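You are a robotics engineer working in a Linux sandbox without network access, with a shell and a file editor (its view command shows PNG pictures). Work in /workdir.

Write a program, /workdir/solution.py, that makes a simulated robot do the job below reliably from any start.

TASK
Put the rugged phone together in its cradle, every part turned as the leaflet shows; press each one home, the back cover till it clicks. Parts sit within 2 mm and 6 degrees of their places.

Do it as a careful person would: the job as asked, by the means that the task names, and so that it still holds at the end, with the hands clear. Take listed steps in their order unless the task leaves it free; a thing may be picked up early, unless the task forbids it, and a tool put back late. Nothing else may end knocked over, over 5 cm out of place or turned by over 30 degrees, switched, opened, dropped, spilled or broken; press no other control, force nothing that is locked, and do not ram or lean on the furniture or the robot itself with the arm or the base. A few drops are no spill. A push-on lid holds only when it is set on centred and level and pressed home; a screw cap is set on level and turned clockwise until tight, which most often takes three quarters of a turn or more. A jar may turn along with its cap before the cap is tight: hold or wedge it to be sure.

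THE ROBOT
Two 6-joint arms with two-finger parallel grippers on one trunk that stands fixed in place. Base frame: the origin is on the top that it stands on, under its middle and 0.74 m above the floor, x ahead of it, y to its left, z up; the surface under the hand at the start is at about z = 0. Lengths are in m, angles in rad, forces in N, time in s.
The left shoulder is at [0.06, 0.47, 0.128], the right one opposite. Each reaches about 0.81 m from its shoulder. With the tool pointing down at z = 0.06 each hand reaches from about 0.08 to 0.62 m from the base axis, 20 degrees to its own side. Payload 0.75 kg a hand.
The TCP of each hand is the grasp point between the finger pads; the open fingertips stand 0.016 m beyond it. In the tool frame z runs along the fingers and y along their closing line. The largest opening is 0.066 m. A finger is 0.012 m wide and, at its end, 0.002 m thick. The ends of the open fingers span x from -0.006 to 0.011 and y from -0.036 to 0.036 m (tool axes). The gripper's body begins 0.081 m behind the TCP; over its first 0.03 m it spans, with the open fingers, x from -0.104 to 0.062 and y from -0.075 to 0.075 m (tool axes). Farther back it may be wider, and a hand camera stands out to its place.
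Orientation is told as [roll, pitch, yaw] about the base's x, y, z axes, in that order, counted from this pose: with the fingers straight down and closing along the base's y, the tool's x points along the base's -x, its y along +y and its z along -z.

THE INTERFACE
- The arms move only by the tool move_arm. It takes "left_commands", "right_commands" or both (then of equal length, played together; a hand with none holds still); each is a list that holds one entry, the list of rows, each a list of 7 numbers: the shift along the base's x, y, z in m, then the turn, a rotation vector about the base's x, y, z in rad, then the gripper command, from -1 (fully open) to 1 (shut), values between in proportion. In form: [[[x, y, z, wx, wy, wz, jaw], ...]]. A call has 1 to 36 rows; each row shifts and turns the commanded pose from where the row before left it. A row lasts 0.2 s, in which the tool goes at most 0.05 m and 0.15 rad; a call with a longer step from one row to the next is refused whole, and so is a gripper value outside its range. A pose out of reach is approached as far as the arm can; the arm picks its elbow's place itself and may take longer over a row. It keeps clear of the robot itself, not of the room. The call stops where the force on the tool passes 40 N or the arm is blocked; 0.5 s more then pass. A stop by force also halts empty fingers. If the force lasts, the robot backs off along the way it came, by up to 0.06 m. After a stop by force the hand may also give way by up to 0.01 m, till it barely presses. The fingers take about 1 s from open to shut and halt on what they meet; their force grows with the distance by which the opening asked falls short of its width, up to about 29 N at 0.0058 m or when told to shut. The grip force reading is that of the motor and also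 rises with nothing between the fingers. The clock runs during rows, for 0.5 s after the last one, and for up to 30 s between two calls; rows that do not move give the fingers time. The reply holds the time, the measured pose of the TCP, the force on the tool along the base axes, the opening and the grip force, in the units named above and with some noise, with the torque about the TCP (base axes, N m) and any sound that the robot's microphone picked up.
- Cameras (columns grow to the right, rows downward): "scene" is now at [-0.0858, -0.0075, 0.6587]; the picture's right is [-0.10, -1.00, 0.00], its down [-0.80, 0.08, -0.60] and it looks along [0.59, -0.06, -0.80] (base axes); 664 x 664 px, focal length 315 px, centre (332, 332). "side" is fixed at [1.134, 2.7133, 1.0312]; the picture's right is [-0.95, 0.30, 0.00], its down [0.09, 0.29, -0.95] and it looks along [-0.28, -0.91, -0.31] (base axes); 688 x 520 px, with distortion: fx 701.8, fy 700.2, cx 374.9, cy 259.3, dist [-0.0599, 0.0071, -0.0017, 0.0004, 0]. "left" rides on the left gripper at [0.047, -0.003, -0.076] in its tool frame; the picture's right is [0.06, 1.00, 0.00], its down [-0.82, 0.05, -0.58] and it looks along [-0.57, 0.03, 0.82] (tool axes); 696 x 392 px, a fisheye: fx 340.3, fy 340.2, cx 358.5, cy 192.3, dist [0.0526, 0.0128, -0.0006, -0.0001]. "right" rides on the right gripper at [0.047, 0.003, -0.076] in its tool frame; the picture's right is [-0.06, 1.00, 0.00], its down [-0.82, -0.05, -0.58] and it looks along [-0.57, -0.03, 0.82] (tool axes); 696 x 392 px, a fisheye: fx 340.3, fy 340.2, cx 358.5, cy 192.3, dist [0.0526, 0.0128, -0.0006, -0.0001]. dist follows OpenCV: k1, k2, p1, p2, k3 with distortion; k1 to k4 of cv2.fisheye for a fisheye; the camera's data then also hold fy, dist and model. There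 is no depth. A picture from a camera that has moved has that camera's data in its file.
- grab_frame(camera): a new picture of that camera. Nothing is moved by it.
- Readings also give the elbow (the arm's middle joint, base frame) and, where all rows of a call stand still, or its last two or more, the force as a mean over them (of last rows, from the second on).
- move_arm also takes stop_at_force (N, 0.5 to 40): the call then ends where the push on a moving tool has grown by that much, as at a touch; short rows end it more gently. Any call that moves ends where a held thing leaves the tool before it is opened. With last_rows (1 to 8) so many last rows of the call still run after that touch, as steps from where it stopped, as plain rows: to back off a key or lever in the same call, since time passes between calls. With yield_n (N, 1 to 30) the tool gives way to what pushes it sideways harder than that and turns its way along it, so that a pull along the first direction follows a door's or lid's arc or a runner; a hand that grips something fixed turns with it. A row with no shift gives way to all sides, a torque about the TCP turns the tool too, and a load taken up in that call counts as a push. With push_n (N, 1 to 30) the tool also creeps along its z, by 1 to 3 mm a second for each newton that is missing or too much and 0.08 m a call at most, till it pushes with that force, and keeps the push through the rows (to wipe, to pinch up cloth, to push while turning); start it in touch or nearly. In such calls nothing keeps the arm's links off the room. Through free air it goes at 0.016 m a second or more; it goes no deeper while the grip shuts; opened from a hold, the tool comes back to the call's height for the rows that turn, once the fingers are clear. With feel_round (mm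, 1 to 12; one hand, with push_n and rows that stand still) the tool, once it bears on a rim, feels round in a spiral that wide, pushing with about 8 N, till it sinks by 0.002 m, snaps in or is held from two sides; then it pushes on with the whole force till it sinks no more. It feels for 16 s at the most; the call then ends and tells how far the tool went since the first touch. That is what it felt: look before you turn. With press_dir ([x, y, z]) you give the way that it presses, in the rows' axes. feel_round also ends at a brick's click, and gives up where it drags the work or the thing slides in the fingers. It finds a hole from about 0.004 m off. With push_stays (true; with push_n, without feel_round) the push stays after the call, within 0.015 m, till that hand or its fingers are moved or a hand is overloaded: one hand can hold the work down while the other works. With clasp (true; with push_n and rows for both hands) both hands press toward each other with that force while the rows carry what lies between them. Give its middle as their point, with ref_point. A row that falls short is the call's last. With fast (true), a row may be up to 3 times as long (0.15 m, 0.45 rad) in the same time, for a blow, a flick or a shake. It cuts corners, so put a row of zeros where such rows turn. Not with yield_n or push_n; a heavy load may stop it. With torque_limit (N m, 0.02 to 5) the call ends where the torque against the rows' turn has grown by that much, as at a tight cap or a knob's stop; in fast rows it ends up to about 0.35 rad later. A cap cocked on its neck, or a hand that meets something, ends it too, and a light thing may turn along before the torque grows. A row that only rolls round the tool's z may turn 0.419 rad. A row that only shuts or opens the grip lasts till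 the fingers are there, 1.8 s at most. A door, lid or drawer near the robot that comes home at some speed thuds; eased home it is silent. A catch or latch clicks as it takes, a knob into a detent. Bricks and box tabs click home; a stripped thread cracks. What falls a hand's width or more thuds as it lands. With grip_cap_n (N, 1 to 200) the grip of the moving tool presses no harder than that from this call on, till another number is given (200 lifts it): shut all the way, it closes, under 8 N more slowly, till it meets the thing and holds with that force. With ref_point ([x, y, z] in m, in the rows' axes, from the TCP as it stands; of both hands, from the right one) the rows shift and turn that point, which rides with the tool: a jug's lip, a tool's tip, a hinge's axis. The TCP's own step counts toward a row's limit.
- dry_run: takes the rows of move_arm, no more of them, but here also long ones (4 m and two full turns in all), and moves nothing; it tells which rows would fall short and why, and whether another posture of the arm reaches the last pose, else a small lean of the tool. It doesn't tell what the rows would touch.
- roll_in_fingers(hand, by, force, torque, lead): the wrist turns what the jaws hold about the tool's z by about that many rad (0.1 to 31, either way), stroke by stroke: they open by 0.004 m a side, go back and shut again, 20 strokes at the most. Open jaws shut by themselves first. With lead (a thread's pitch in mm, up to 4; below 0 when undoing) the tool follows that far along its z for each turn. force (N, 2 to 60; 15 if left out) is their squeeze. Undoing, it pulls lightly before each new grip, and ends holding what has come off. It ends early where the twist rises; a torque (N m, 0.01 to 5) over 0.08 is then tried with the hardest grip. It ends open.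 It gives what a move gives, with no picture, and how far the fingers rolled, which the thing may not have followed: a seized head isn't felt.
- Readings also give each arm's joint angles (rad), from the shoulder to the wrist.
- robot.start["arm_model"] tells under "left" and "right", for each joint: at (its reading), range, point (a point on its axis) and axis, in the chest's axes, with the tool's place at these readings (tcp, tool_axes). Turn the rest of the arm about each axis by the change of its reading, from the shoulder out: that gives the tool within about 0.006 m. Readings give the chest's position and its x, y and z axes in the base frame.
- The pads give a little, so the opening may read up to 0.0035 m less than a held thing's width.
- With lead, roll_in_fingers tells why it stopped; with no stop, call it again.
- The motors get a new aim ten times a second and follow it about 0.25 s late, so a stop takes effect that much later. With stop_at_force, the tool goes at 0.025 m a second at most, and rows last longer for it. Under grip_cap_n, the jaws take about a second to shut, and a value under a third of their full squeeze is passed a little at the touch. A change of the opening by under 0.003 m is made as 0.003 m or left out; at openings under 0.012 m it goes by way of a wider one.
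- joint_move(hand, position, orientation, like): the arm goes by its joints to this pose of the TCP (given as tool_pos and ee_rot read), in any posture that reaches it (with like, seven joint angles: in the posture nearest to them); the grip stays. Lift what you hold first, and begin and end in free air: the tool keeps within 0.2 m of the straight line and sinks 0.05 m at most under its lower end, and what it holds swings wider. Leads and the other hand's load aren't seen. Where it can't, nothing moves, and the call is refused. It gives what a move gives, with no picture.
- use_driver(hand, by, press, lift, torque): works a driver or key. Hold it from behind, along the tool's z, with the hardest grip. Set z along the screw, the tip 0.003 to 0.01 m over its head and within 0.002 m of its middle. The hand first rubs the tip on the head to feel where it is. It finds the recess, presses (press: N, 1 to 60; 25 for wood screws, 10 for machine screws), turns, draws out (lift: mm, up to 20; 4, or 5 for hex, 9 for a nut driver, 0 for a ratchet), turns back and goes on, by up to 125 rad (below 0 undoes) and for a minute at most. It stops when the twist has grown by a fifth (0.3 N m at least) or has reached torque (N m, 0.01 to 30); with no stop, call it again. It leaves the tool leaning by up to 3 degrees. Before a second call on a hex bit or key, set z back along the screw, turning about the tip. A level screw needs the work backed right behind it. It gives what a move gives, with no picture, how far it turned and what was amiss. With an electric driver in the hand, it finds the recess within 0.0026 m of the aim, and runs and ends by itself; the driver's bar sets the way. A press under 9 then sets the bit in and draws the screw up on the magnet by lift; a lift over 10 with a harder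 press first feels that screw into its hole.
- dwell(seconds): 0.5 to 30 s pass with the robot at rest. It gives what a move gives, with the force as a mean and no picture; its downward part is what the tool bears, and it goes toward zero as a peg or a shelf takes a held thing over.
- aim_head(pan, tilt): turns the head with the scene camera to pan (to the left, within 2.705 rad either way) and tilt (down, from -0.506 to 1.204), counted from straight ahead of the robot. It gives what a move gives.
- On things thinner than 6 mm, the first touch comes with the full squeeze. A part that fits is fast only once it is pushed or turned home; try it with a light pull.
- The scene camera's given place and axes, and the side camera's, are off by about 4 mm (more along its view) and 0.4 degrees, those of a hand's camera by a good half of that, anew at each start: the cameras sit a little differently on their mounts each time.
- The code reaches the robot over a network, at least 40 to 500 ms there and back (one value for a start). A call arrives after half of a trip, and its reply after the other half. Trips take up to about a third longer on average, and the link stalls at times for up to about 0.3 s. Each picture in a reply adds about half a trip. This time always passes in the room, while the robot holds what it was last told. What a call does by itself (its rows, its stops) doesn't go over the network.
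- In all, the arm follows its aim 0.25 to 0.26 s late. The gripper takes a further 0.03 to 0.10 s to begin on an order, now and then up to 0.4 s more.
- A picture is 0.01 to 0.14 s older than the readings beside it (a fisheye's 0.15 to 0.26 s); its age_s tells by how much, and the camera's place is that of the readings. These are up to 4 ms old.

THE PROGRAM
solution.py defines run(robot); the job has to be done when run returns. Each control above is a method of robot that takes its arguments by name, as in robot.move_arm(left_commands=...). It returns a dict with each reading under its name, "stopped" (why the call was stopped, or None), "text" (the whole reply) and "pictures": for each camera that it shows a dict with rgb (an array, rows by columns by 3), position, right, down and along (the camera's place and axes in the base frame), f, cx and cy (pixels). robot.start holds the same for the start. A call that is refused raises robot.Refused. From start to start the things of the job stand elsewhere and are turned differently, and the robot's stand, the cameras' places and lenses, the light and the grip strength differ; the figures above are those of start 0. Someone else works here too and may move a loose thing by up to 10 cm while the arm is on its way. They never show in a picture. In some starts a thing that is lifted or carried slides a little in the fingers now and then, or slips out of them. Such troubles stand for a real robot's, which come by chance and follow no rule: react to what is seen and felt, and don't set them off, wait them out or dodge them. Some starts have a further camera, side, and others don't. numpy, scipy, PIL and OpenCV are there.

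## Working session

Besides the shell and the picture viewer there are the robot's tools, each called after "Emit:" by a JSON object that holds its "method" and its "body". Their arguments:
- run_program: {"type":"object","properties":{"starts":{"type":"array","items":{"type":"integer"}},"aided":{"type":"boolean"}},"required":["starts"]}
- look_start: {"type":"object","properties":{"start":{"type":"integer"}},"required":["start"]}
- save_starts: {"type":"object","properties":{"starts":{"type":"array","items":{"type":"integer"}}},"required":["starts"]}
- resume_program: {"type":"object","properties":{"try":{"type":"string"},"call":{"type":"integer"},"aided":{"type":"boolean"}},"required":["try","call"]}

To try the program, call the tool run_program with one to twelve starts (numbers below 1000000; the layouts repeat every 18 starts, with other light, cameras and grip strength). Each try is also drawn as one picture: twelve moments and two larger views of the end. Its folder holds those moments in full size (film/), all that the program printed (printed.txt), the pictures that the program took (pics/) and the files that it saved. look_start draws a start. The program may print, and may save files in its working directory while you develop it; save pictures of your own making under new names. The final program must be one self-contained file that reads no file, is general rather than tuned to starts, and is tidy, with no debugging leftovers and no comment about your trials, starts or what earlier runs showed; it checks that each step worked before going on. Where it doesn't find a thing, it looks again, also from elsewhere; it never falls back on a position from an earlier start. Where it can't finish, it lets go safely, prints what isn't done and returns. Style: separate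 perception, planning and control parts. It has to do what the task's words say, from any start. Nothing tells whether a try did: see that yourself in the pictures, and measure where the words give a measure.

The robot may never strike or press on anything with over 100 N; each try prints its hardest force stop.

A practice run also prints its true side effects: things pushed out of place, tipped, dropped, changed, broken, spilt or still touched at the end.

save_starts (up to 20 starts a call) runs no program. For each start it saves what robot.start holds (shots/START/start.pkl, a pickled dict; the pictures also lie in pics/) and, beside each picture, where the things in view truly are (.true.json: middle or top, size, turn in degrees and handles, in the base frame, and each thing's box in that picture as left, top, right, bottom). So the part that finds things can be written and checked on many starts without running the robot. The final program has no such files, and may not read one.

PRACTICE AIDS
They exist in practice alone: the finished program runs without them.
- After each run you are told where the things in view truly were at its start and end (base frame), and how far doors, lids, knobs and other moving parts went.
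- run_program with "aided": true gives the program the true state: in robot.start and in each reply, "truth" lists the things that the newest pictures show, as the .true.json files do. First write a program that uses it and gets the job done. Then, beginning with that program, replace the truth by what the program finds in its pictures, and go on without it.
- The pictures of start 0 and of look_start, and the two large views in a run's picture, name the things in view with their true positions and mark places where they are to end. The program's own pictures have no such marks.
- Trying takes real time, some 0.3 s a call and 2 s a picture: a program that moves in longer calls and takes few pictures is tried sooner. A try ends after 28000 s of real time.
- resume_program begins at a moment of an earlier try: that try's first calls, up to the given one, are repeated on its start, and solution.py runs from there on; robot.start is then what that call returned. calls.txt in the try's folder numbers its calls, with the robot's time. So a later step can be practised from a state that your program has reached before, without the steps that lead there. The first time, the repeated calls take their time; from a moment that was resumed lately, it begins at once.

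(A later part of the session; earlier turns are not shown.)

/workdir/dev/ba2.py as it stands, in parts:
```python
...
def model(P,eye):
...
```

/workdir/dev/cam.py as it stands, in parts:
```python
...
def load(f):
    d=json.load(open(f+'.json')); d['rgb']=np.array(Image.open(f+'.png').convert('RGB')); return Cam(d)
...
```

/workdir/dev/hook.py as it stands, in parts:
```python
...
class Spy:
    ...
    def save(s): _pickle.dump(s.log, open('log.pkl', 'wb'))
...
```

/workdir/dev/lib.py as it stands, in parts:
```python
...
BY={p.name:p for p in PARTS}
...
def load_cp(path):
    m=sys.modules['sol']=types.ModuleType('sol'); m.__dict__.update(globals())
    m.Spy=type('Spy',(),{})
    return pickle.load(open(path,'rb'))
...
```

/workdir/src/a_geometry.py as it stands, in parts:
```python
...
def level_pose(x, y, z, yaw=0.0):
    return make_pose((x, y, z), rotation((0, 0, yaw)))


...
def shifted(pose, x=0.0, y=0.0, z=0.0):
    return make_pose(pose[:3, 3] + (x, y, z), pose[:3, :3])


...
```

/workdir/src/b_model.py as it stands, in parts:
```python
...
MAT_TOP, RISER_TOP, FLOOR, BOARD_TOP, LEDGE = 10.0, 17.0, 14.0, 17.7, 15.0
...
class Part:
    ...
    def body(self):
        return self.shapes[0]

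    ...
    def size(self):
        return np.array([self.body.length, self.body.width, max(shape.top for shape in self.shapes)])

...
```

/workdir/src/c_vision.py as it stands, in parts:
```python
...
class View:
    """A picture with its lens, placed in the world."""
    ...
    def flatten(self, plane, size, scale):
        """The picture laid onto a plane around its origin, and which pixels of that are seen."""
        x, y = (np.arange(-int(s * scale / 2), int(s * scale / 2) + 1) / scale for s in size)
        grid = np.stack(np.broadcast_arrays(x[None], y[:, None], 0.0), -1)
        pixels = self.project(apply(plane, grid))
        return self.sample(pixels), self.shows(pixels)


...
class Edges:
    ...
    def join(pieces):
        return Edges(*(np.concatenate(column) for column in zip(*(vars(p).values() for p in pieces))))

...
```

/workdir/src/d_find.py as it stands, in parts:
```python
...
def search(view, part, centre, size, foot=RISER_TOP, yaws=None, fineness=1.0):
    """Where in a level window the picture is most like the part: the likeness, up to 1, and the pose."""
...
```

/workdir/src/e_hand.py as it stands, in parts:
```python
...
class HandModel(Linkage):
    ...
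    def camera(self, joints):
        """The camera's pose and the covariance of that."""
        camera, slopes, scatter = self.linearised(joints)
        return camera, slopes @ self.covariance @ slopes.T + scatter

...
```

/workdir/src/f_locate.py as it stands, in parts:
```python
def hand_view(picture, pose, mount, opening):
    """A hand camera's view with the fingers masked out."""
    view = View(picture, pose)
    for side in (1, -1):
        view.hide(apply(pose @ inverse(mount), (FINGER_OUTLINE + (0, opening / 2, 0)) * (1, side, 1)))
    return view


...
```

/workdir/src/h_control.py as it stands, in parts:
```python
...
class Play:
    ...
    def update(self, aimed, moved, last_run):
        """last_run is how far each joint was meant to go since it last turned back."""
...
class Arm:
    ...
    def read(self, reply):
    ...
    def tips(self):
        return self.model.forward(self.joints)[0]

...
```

```bash
cd /workdir; for p in "main board" storage "card r" shield "wide" "main cam" earpiece "front" "socket" charging coin loud battery cover; do for s in 3 5 6; do grep -h "PROBE\|DEPTH\|FELT\|PRESSED" runs/020_start$s/notes.txt | grep "$p" | python3 -c "
import sys,re
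o=[]
for l in sys.stdin:
    k=l.split()[1]; v=[float(x) for x in re.findall(r'-?\d+\.?\d*',l)][1:]
    if k=='PRESSED': o.append('| snap %d z %.1f'%(v[0],v[3]))
    else: o.append('%s h%.1f(%.1f,%.1f)g%.1f'%(k[0],v[1],v[2],v[3],v[0]))
print('$p',' '.join(o)[:230])
"; done; done
```

```text
main board P h2.1(-2.1,-0.3)g3.2 D h-0.1(0.4,-0.0)g3.1 | snap 0 z 1.2
main board P h2.1(-1.5,-0.5)g1.4 D h1.1(0.7,0.5)g1.5 | snap 0 z 1.3
main board P h1.1(-0.6,-0.0)g2.0 D h1.0(0.1,0.4)g2.0 | snap 0 z -0.7
storage P h0.6(0.8,-0.7)g1.3 D h1.1(-0.0,-0.1)g1.2 | snap 1 z -0.2
storage P h0.6(0.7,1.1)g1.9 D h0.8(-0.3,-0.5)g1.8 | snap 1 z -0.4
storage P h0.8(2.5,0.7)g2.2 D h0.8(0.0,0.4)g2.0 | snap 1 z -0.9
card r P h1.1(-0.3,-0.5)g2.4 D h1.2(-0.3,0.1)g2.4 | snap 1 z -0.4
card r P h1.0(0.7,-1.2)g2.0 D h-0.2(-0.5,-0.4)g2.0 | snap 1 z -0.6
card r P h1.4(0.3,1.6)g2.2 D h0.6(-0.2,-0.5)g2.0 | snap 1 z -0.9
shield P h0.8(-1.4,-0.4)g3.2 D h1.1(-0.3,-0.0)g3.2 | snap 1 z -0.1
shield P h0.9(1.6,-0.4)g2.6 D h0.8(-0.2,-0.1)g2.5 | snap 1 z -0.0
shield P h1.8(-1.0,0.5)g2.0 D h1.6(0.5,0.4)g2.0 | snap 1 z -0.7
wide P h0.3(-0.4,1.3)g5.1 D h0.2(-0.1,-0.2)g5.1 | snap 1 z 0.0
wide P h1.2(1.9,1.2)g4.8 D h0.2(-0.2,0.3)g4.9 | snap 1 z 0.0
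wide P h1.6(2.4,-0.7)g4.4 D h0.5(-0.1,-0.2)g4.4 | snap 1 z -0.5
main cam P h1.2(-0.6,-0.2)g4.6 D h1.2(0.3,-0.0)g4.6 | snap 1 z -0.3
main cam P h2.7(-2.1,0.5)g3.7 D h1.4(-0.2,0.2)g3.6 | snap 1 z -0.5
main cam P h1.3(-0.3,-0.5)g4.0 D h1.1(-0.1,-0.2)g4.0 | snap 1 z -0.6
earpiece P h0.8(-0.6,-0.8)g5.0 D h-0.9(-0.4,0.1)g5.1 | snap 0 z 0.3
earpiece P h-1.1(0.6,-0.3)g4.3 D h-1.1(-0.3,-0.3)g4.3 | snap 0 z 0.3
earpiece P h2.4(2.1,0.9)g4.9 D h-0.1(0.1,-0.1)g5.0 | snap 0 z -0.2
front P h0.7(0.3,-0.6)g5.0 D h0.6(0.2,0.2)g5.0 | snap 1 z -0.1
front P h1.6(-2.0,0.3)g4.3 D h0.6(-0.3,-0.1)g4.3 | snap 1 z -0.2
front P h0.7(-0.2,-0.4)g4.4 D h1.0(-0.3,0.2)g4.3 | snap 1 z -0.5
socket P h0.3(-1.2,-0.5)g4.8 D h0.6(0.6,0.4)g5.0 | snap 0 z 0.6
socket P h1.6(-0.4,1.6)g4.7 D h-1.1(0.0,0.1)g4.8 | snap 0 z 0.2
socket P h1.3(2.0,1.1)g4.8 D h-1.1(-0.1,-0.1)g4.9 | snap 0 z 0.3
charging P h0.4(1.0,0.7)g1.6 D h0.5(0.2,-0.0)g1.4 | snap 1 z -0.5
charging P h3.1(-2.1,-1.1)g1.8 D h0.5(0.5,0.2)g1.8 | snap 1 z -0.8
charging P h1.1(0.6,-0.2)g1.0 D h1.9(0.7,-0.4)g0.7 F h1.9(0.8,-0.8)g0.7 D h2.1(0.4,0.1)g0.4 F h2.2(0.3,-0.1)g0.4 D h2.2(-0.1,0.9)g0.2 F h2.4(-0.4,0.9)g0.2 D h2.6(0.2,0.1)g-0.1 F h2.6(0.2,-0.2)g-0.1 D h3.0(0.1,0.3)g-0.3 F h2.9(0.4,0.2)g-0.3
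coin P h2.3(0.9,-2.3)g5.1 D h-0.3(0.1,0.7)g5.1 | snap 0 z 0.8
coin P h1.8(-2.3,-0.1)g5.0 D h-0.3(-0.1,0.0)g5.0 | snap 0 z 0.5
coin 
loud P h1.9(1.9,-0.1)g4.7 D h-0.6(-0.2,0.4)g4.8 | snap 0 z 0.5
loud P h1.1(0.9,1.1)g4.3 D h-0.6(0.3,0.2)g4.4 | snap 0 z 0.1
loud 
battery P h2.9(2.5,-1.0)g2.9 D h1.4(0.2,0.2)g2.5 | snap 0 z 0.3
battery P h3.1(1.3,-0.9)g1.1 D h1.8(0.1,0.1)g0.9 F h1.7(0.9,-0.5)g0.9 | snap 0 z 0.1
battery 
cover P h1.2(0.9,-0.6)g12.1 D h0.6(-0.2,0.1)g12.1 | snap 1 z -0.3
cover P h0.8(-0.5,0.5)g12.4 D h0.5(0.0,0.2)g12.4 | snap 1 z -0.6
cover 
```

```bash
cd /workdir; python3 - <<'EOF'
import json,re,numpy as np,glob
np.set_printoptions(suppress=True,precision=1,linewidth=200)
for t in json.load(open('shots/0/pics/000_scene.true.json'))['things']: print(t['name'],t.get('size'),t.get('foot_top_z'),end='; ')
print()
R={}
for f in glob.glob('runs/020_*/notes.txt'):
    for l in open(f):
        m=re.match(r'\d+ SEATED (.*?) ([\d.]+) ([\d.]+) \[(.*?)\]',l)
        if m: R.setdefault(m[1],[]).append([float(m[3])]+[float(x) for x in m[4].split()])
for k,v in R.items():
    v=np.array(v); print('%-16s'%k,'before',v[0::2].mean(0),'after',v[1::2].mean(0),'sd',v[1::2].std(0))
EOF
grep -h "rested\| grip " runs/020_start5/notes.txt | cut -c1-120 | head -40
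```

```text
phone main board [0.029, 0.056, 0.005] [0.017, 0.022]; earpiece [0.012, 0.015, 0.008] [0.017, 0.025]; earphone socket [0.014, 0.012, 0.008] [0.017, 0.025]; loudspeaker [0.018, 0.03, 0.008] [0.017, 0.026]; coin motor [0.013, 0.013, 0.008] [0.017, 0.025]; rugged battery [0.068, 0.056, 0.008] [0.017, 0.026]; shield can [0.02, 0.017, 0.005] [0.017, 0.022]; card reader [0.019, 0.013, 0.005] [0.017, 0.022]; storage module [0.016, 0.012, 0.005] [0.017, 0.022]; main camera [0.017, 0.017, 0.01] [0.017, 0.027]; wide camera [0.014, 0.014, 0.01] [0.017, 0.027]; front camera [0.011, 0.011, 0.008] [0.017, 0.025]; charging board [0.014, 0.042, 0.007] [0.017, 0.024]; back cover [0.172, 0.082, 0.02] [0.01, 0.03]; phone frame [0.172, 0.082, 0.008] [0.01, 0.018]; phone work board [0.7, 0.3, 0.017] [0.0, 0.017]; 
main board       before [ 0.7  0.1 -0.6  0.5 -3.  -0.4 -0.2] after [ 0.7 -0.3 -0.7  0.5 -4.5  0.8 -0.3] sd [0.  0.1 0.3 0.4 0.3 0.5 0. ]
storage module   before [ 0.9 -0.1  0.1  0.8  0.7  0.2  0.2] after [1.  0.  0.1 0.4 0.7 0.3 0.6] sd [0.  0.2 0.3 0.3 0.1 0.2 0.4]
card reader      before [0.8 0.  0.1 0.2 0.4 0.4 0.6] after [0.9 0.  0.1 0.2 0.5 0.3 0.5] sd [0.  0.1 0.  0.2 0.2 0.5 0.2]
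shield can       before [ 0.9  0.   0.4  0.8  0.8  0.2 -0.1] after [ 1.  -0.1  0.1 -0.4  0.1  0.2 -0.2] sd [0.  0.  0.1 0.1 0.3 0.2 0. ]
wide camera      before [ 0.9  0.   0.3  0.6  0.   1.2 -0.9] after [ 0.9 -0.3  0.1 -0.   0.1  0.7 -0.4] sd [0.1 0.2 0.1 0.2 0.5 1.1 0.3]
main camera      before [ 0.9 -0.1  0.2  1.2  1.2  0.6  0.6] after [ 0.8 -0.3  0.2  0.5  1.4  0.7  0.2] sd [0.1 0.2 0.2 0.4 0.6 0.4 0.3]
earpiece         before [ 1.  -0.   0.5  0.1  0.1  0.4 -0.4] after [ 1.  -0.2  0.3 -0.1 -0.3  0.1 -0.2] sd [0.  0.1 0.  0.4 0.5 0.2 0.4]
front camera     before [1.  0.1 0.3 0.6 0.8 0.3 0.1] after [ 1.   0.   0.2  0.2  0.7 -0.   0.2] sd [0.  0.1 0.1 0.2 0.3 0.3 0.1]
earphone socket  before [ 1.  -0.2 -0.  -0.2 -0.2  0.1 -0.4] after [ 1.  -0.  -0.1 -0.2 -0.1  0.  -0.3] sd [0.  0.2 0.3 0.2 0.5 0.6 0.2]
charging board   before [ 0.8  0.4 -0.2  2.  -1.5 -0.5  0.6] after [ 0.8  0.5 -0.1  2.7  1.7  1.9  0.4] sd [0.1 0.3 0.  0.1 1.2 0.4 0.7]
coin motor       before [ 1.   0.1 -0.  -0.1 -0.1  0.1  0. ] after [ 0.9  0.3 -0.3 -0.1  0.5  0.2  0. ] sd [0.  0.  0.1 0.  0.3 0.2 0. ]
loudspeaker      before [ 0.9  0.3 -0.1  0.5 -0.3  0.3 -0. ] after [ 0.9  0.7 -0.1  0.3 -0.4 -0.4 -0.3] sd [0.  0.1 0.  0.1 0.2 0.1 0.1]
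battery          before [ 0.8  0.4 -0.1  0.6  0.4  1.5 -0. ] after [ 0.8  0.5 -0.   0.7  0.4  1.4 -0.1] sd [0.  0.3 0.1 0.2 0.1 0.5 0. ]
back cover       before [ 0.9 -0.  -0.2  0.6  0.2  0.1  0.2] after [ 0.9  0.2 -0.4 -0.6  0.2  0.   0. ] sd [0.  0.2 0.2 0.1 0.1 0.1 0. ]
65 rested [ 0.24  1.51 -0.08  0.09 -0.15 -0.05] [-0.28  1.01 -1.2 ]
66 grip 27.8 29 [ 0.25  1.19 -0.18  0.04 -0.16  0.13] [ 0.67  1.25 -0.06]
126 rested [ 0.87  1.35  0.15  0.24  0.05 -0.42] [-0.29  0.41 -0.2 ]
127 grip 14.8 16 [ 1.21  1.33  0.04  0.22 -0.06 -0.31] [-0.37 -0.31 -0.03]
193 rested [ 0.81  1.17  0.56  0.13  0.16 -0.47] [-1.83 -1.36 -0.5 ]
194 grip 17.8 19 [ 0.46  0.31  0.37 -0.12  0.28 -0.47] [-1.39 -1.29 -0.15]
259 rested [ 0.44  1.35  1.22 -0.01  0.02 -0.78] [ 1.89 -0.34 -0.1 ]
272 rested [ 0.74  0.64 -0.13  0.2  -0.27  0.14] [-2.16 -3.16 -0.1 ]
273 grip 18.8 20 [-0.12  0.8  -0.59  0.32 -0.    0.2 ] [-2.81 -2.75 -0.22]
335 rested [-0.47  0.15  0.36  0.04  0.04 -0.29] [0.83 1.38 0.6 ]
336 grip 12.8 13.9 [-0.82 -0.06  0.28 -0.05  0.18 -0.29] [ 1.06  0.89 -0.02]
401 rested [ 1.12  0.37  0.51  0.18 -0.16 -0.21] [-0.2 -0.1 -0.5]
402 grip 15.8 17 [ 1.42 -0.07  0.51  0.07 -0.19 -0.15] [ 0.46  0.79 -0.03]
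463 rested [-0.29  0.88  0.41  0.3   0.05 -0.47] [0.2 0.2 0.2]
464 grip 10.8 12 [-1.19 -0.15  0.63  0.05  0.25 -0.47] [ 0.66  0.94 -0.05]
532 rested [ 0.1   0.13  0.53 -0.04 -0.22  0.11] [-0.13 -1.3   0.2 ]
533 grip 9.8 11 [-1.42 -0.08  0.27  0.    0.21  0.22] [1.37 0.45 0.  ]
597 rested [ 0.56 -0.84  0.28  0.04 -0.13  0.92] [-0.69  0.51 -0.1 ]
598 grip 12.8 14 [ 1.21  0.23 -0.02  0.25 -0.24  1.09] [-1.45  0.58 -0.02]
660 rested [-0.66 -0.41  0.21 -0.05  0.02  1.04] [-0.46  1.91  1.5 ]
661 grip 40.8 42 [-0.24 -0.75  0.33 -0.17 -0.08  0.98] [-0.88  1.46  0.16]
721 rested [-0.09  0.04 -0.24  0.16  0.35 -0.28] [ 0.99 -0.42 -0.9 ]
722 grip 11.6 13 [-0.47 -0.32 -0.45  0.28  0.3  -0.39] [ 1.78 -1.52 -0.07]
785 rested [-1.7   0.11  0.69 -0.12  0.32  0.74] [-0.11 -0.7  -0.3 ]
786 grip 28.8 29.9 [-1.24 -0.23  0.5  -0.23  0.12  0.73] [ 0.17 -0.1  -0.29]
854 rested [ 0.15 -0.9   0.66 -0.06 -0.21  0.27] [-0.79  0.32  0.6 ]
855 grip 55.2 55 [ 0.48 -0.83  0.88 -0.15 -0.34  0.28] [-2.88  2.37  2.44]
923 rested [-0.47  0.92  0.15  0.01 -0.06 -0.86] [-0.02 -1.1  -0.4 ]
924 grip 32.4 34 [-0.33  0.73 -0.04  0.06 -0.18 -1.09] [-0.3  -0.63  0.28]
```

```bash
cd /workdir; cat dev/mont.py; python3 - <<'EOF'
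import re,cv2,numpy as np
ims=[]
for run in ('020_start5','020_start3'):
  L=open('/workdir/runs/%s/notes.txt'%run).read().split('\n')
  for name in ('main board','charging board','battery','main camera'):
    n=[int(l.split()[0]) for l in L if 'SEATED '+name in l][-1]
    ims.append(cv2.imread('/workdir/runs/%s/ov%04d.png'%(run,n)))
cv2.imwrite('/workdir/pics/a.png',np.vstack([np.hstack(ims[:4]),np.hstack(ims[4:])]))
EOF
```

```text
import sys
from PIL import Image, ImageDraw
def mont(files,out,cols=2,scale=1.0,rot=True,crop=None):
    ims=[]
    for f in files:
        im=Image.open(f).convert('RGB') if isinstance(f,str) else Image.fromarray(f)
        if crop: im=im.crop(crop)
        if rot: im=im.rotate(180)
        if scale!=1: im=im.resize((int(im.width*scale),int(im.height*scale)),Image.BICUBIC)
        if isinstance(f,str): ImageDraw.Draw(im).text((3,3),f.split('/')[-1],fill=(255,255,0))
        ims.append(im)
    w=max(i.width for i in ims); h=max(i.height for i in ims)
    W=Image.new('RGB',(w*cols,h*((len(ims)+cols-1)//cols)))
    for k,i in enumerate(ims): W.paste(i,((k%cols)*w,(k//cols)*h))
    W.save(out)
if __name__=='__main__':
    mont(sys.argv[4:],sys.argv[1],int(sys.argv[2]),float(sys.argv[3]))
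```

View /workdir/pics/a.png

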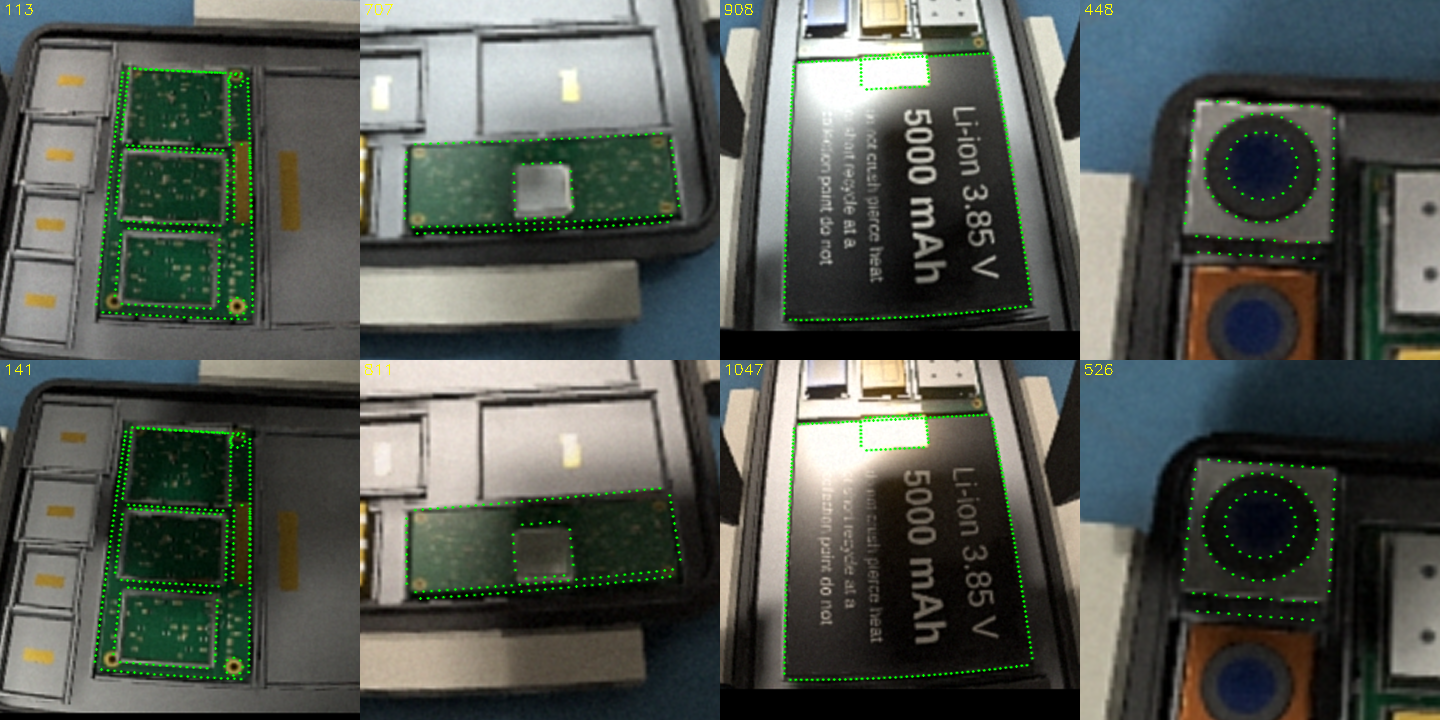

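```bash
cd /workdir; cat > dev/collect.py <<'EOF'
exec(open('/workdir/dev/lib.py').read())
import re,os
out=[]
for run in sys.argv[1:]:
    N=open(run+'/notes.txt').read().split('\n'); cps=sorted(int(f[2:-4]) for f in os.listdir(run) if f.startswith('cp'))
    L=pickle.load(open(run+'/log.pkl','rb')); cur=None; want={}
    for l in N:
        w=l.split()
        if len(w)<2: continue
        if w[1]=='pick': cur=re.match(r'\d+ pick (.*?) (left|right)',l)[1]
        elif w[1]=='located':
            p=[float(x) for x in re.search(r'\[(.*?)\] (\S+)',l)[1].split()]; yaw=float(re.search(r'\[(.*?)\] (\S+)',l)[2])
            want[int(w[0])]=(cur,'riser',level_pose(p[0],p[1],MAT_TOP if cur=='back cover' else RISER_TOP,np.radians(yaw)))
        elif w[1]=='SEATED': want[int(w[0])]=(cur,'seat' if int(w[0]) in cps else 'loose',None)
        elif w[1]=='hold': want[int(w[0])]=(cur,'hold',None)
    for n,(name,kind,pose) in want.items():
        later=[c for c in cps if c>=n]
        if not later: continue
        job,_,_,ex=load_cp(run+'/cp%d.pkl'%later[0]); a=[a for a in job.arms if a.name==L[n-1][1]['camera']][0]
        a.read([r for k,kw,r in L[:n] if k=='move_arm'][-1]); cam,cov=a.model.camera(a.joints)
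        v=hand_view(L[n-1][2]['pictures'][a.name],cam,a.model.mount,a.opening); v.image=v.image.astype(np.uint8); v.picture=None
        if kind in('seat','loose'):
            s=[v_ for k,v_ in job.seated.items() if k.name==name]
            if not s: continue
            pose=job.frame@s[0]
        if kind=='hold':
            ex=load_cp(run+'/cp%d.pkl'%[c for c in cps if c<=n][-1])[3]
            if ex is None: continue
            pose=a.tips@ex[0]
        out.append(dict(run=run,n=n,name=name,kind=kind,pose=pose,view=dict(vars(v)),frame=job.frame,tips=a.tips))
pickle.dump(out,open('dev/inst.pkl','wb')); print(len(out))
EOF
python3 dev/collect.py runs/020_start3 runs/020_start5 runs/020_start6
cat > dev/zoom.py <<'EOF'
exec(open('/workdir/dev/lib.py').read())
I=pickle.load(open('dev/inst.pkl','rb'))
def V(i):
    v=View.__new__(View); v.__dict__.update(i['view']); v.image=v.image.astype(np.float32); return v
if __name__=='__main__':
    name=sys.argv[1]; k=float(sys.argv[2]); P=BY[name]; ims=[]
    for kind in ('riser','seat'):
        for run in ('runs/020_start3','runs/020_start5','runs/020_start6'):
            c=[i for i in I if i['name']==name and i['kind']==kind and i['run']==run]
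            if c:
                i=c[-1]; im,_=V(i).flatten(shifted(i['pose'],z=P.body.top),P.size[:2]+12,k); im=np.ascontiguousarray(im[::-1].clip(0,255).astype(np.uint8)); ims.append(im)
    Image.fromarray(np.hstack(ims)).save('pics/a.png')
EOF
python3 dev/zoom.py "main board" 7
```

```text
284
```

View /workdir/pics/a.png

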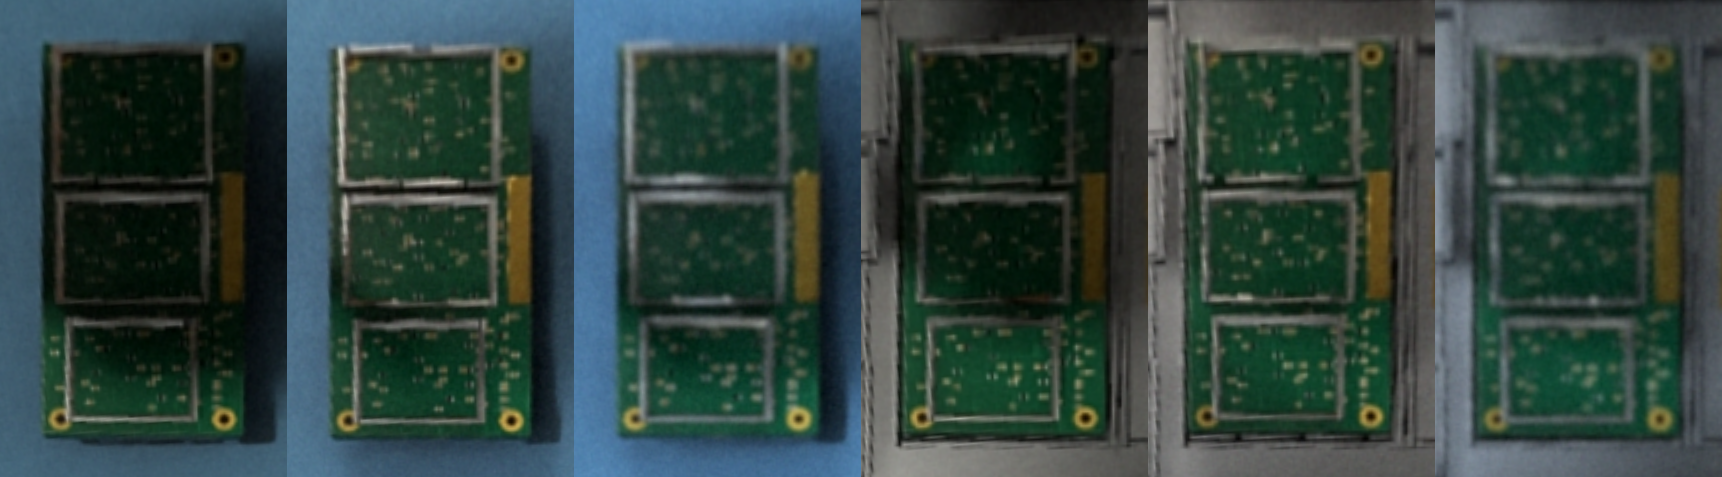

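```bash
cd /workdir; python3 dev/zoom.py "charging board" 10; cp pics/a.png pics/b.png; python3 dev/zoom.py "battery" 5; python3 -c "
from PIL import Image
a=Image.open('pics/a.png');b=Image.open('pics/b.png');W=Image.new('RGB',(max(a.width,b.width),a.height+b.height));W.paste(b,(0,0));W.paste(a,(0,b.height));W.save('pics/a.png')"
```

```text
(no output)
```

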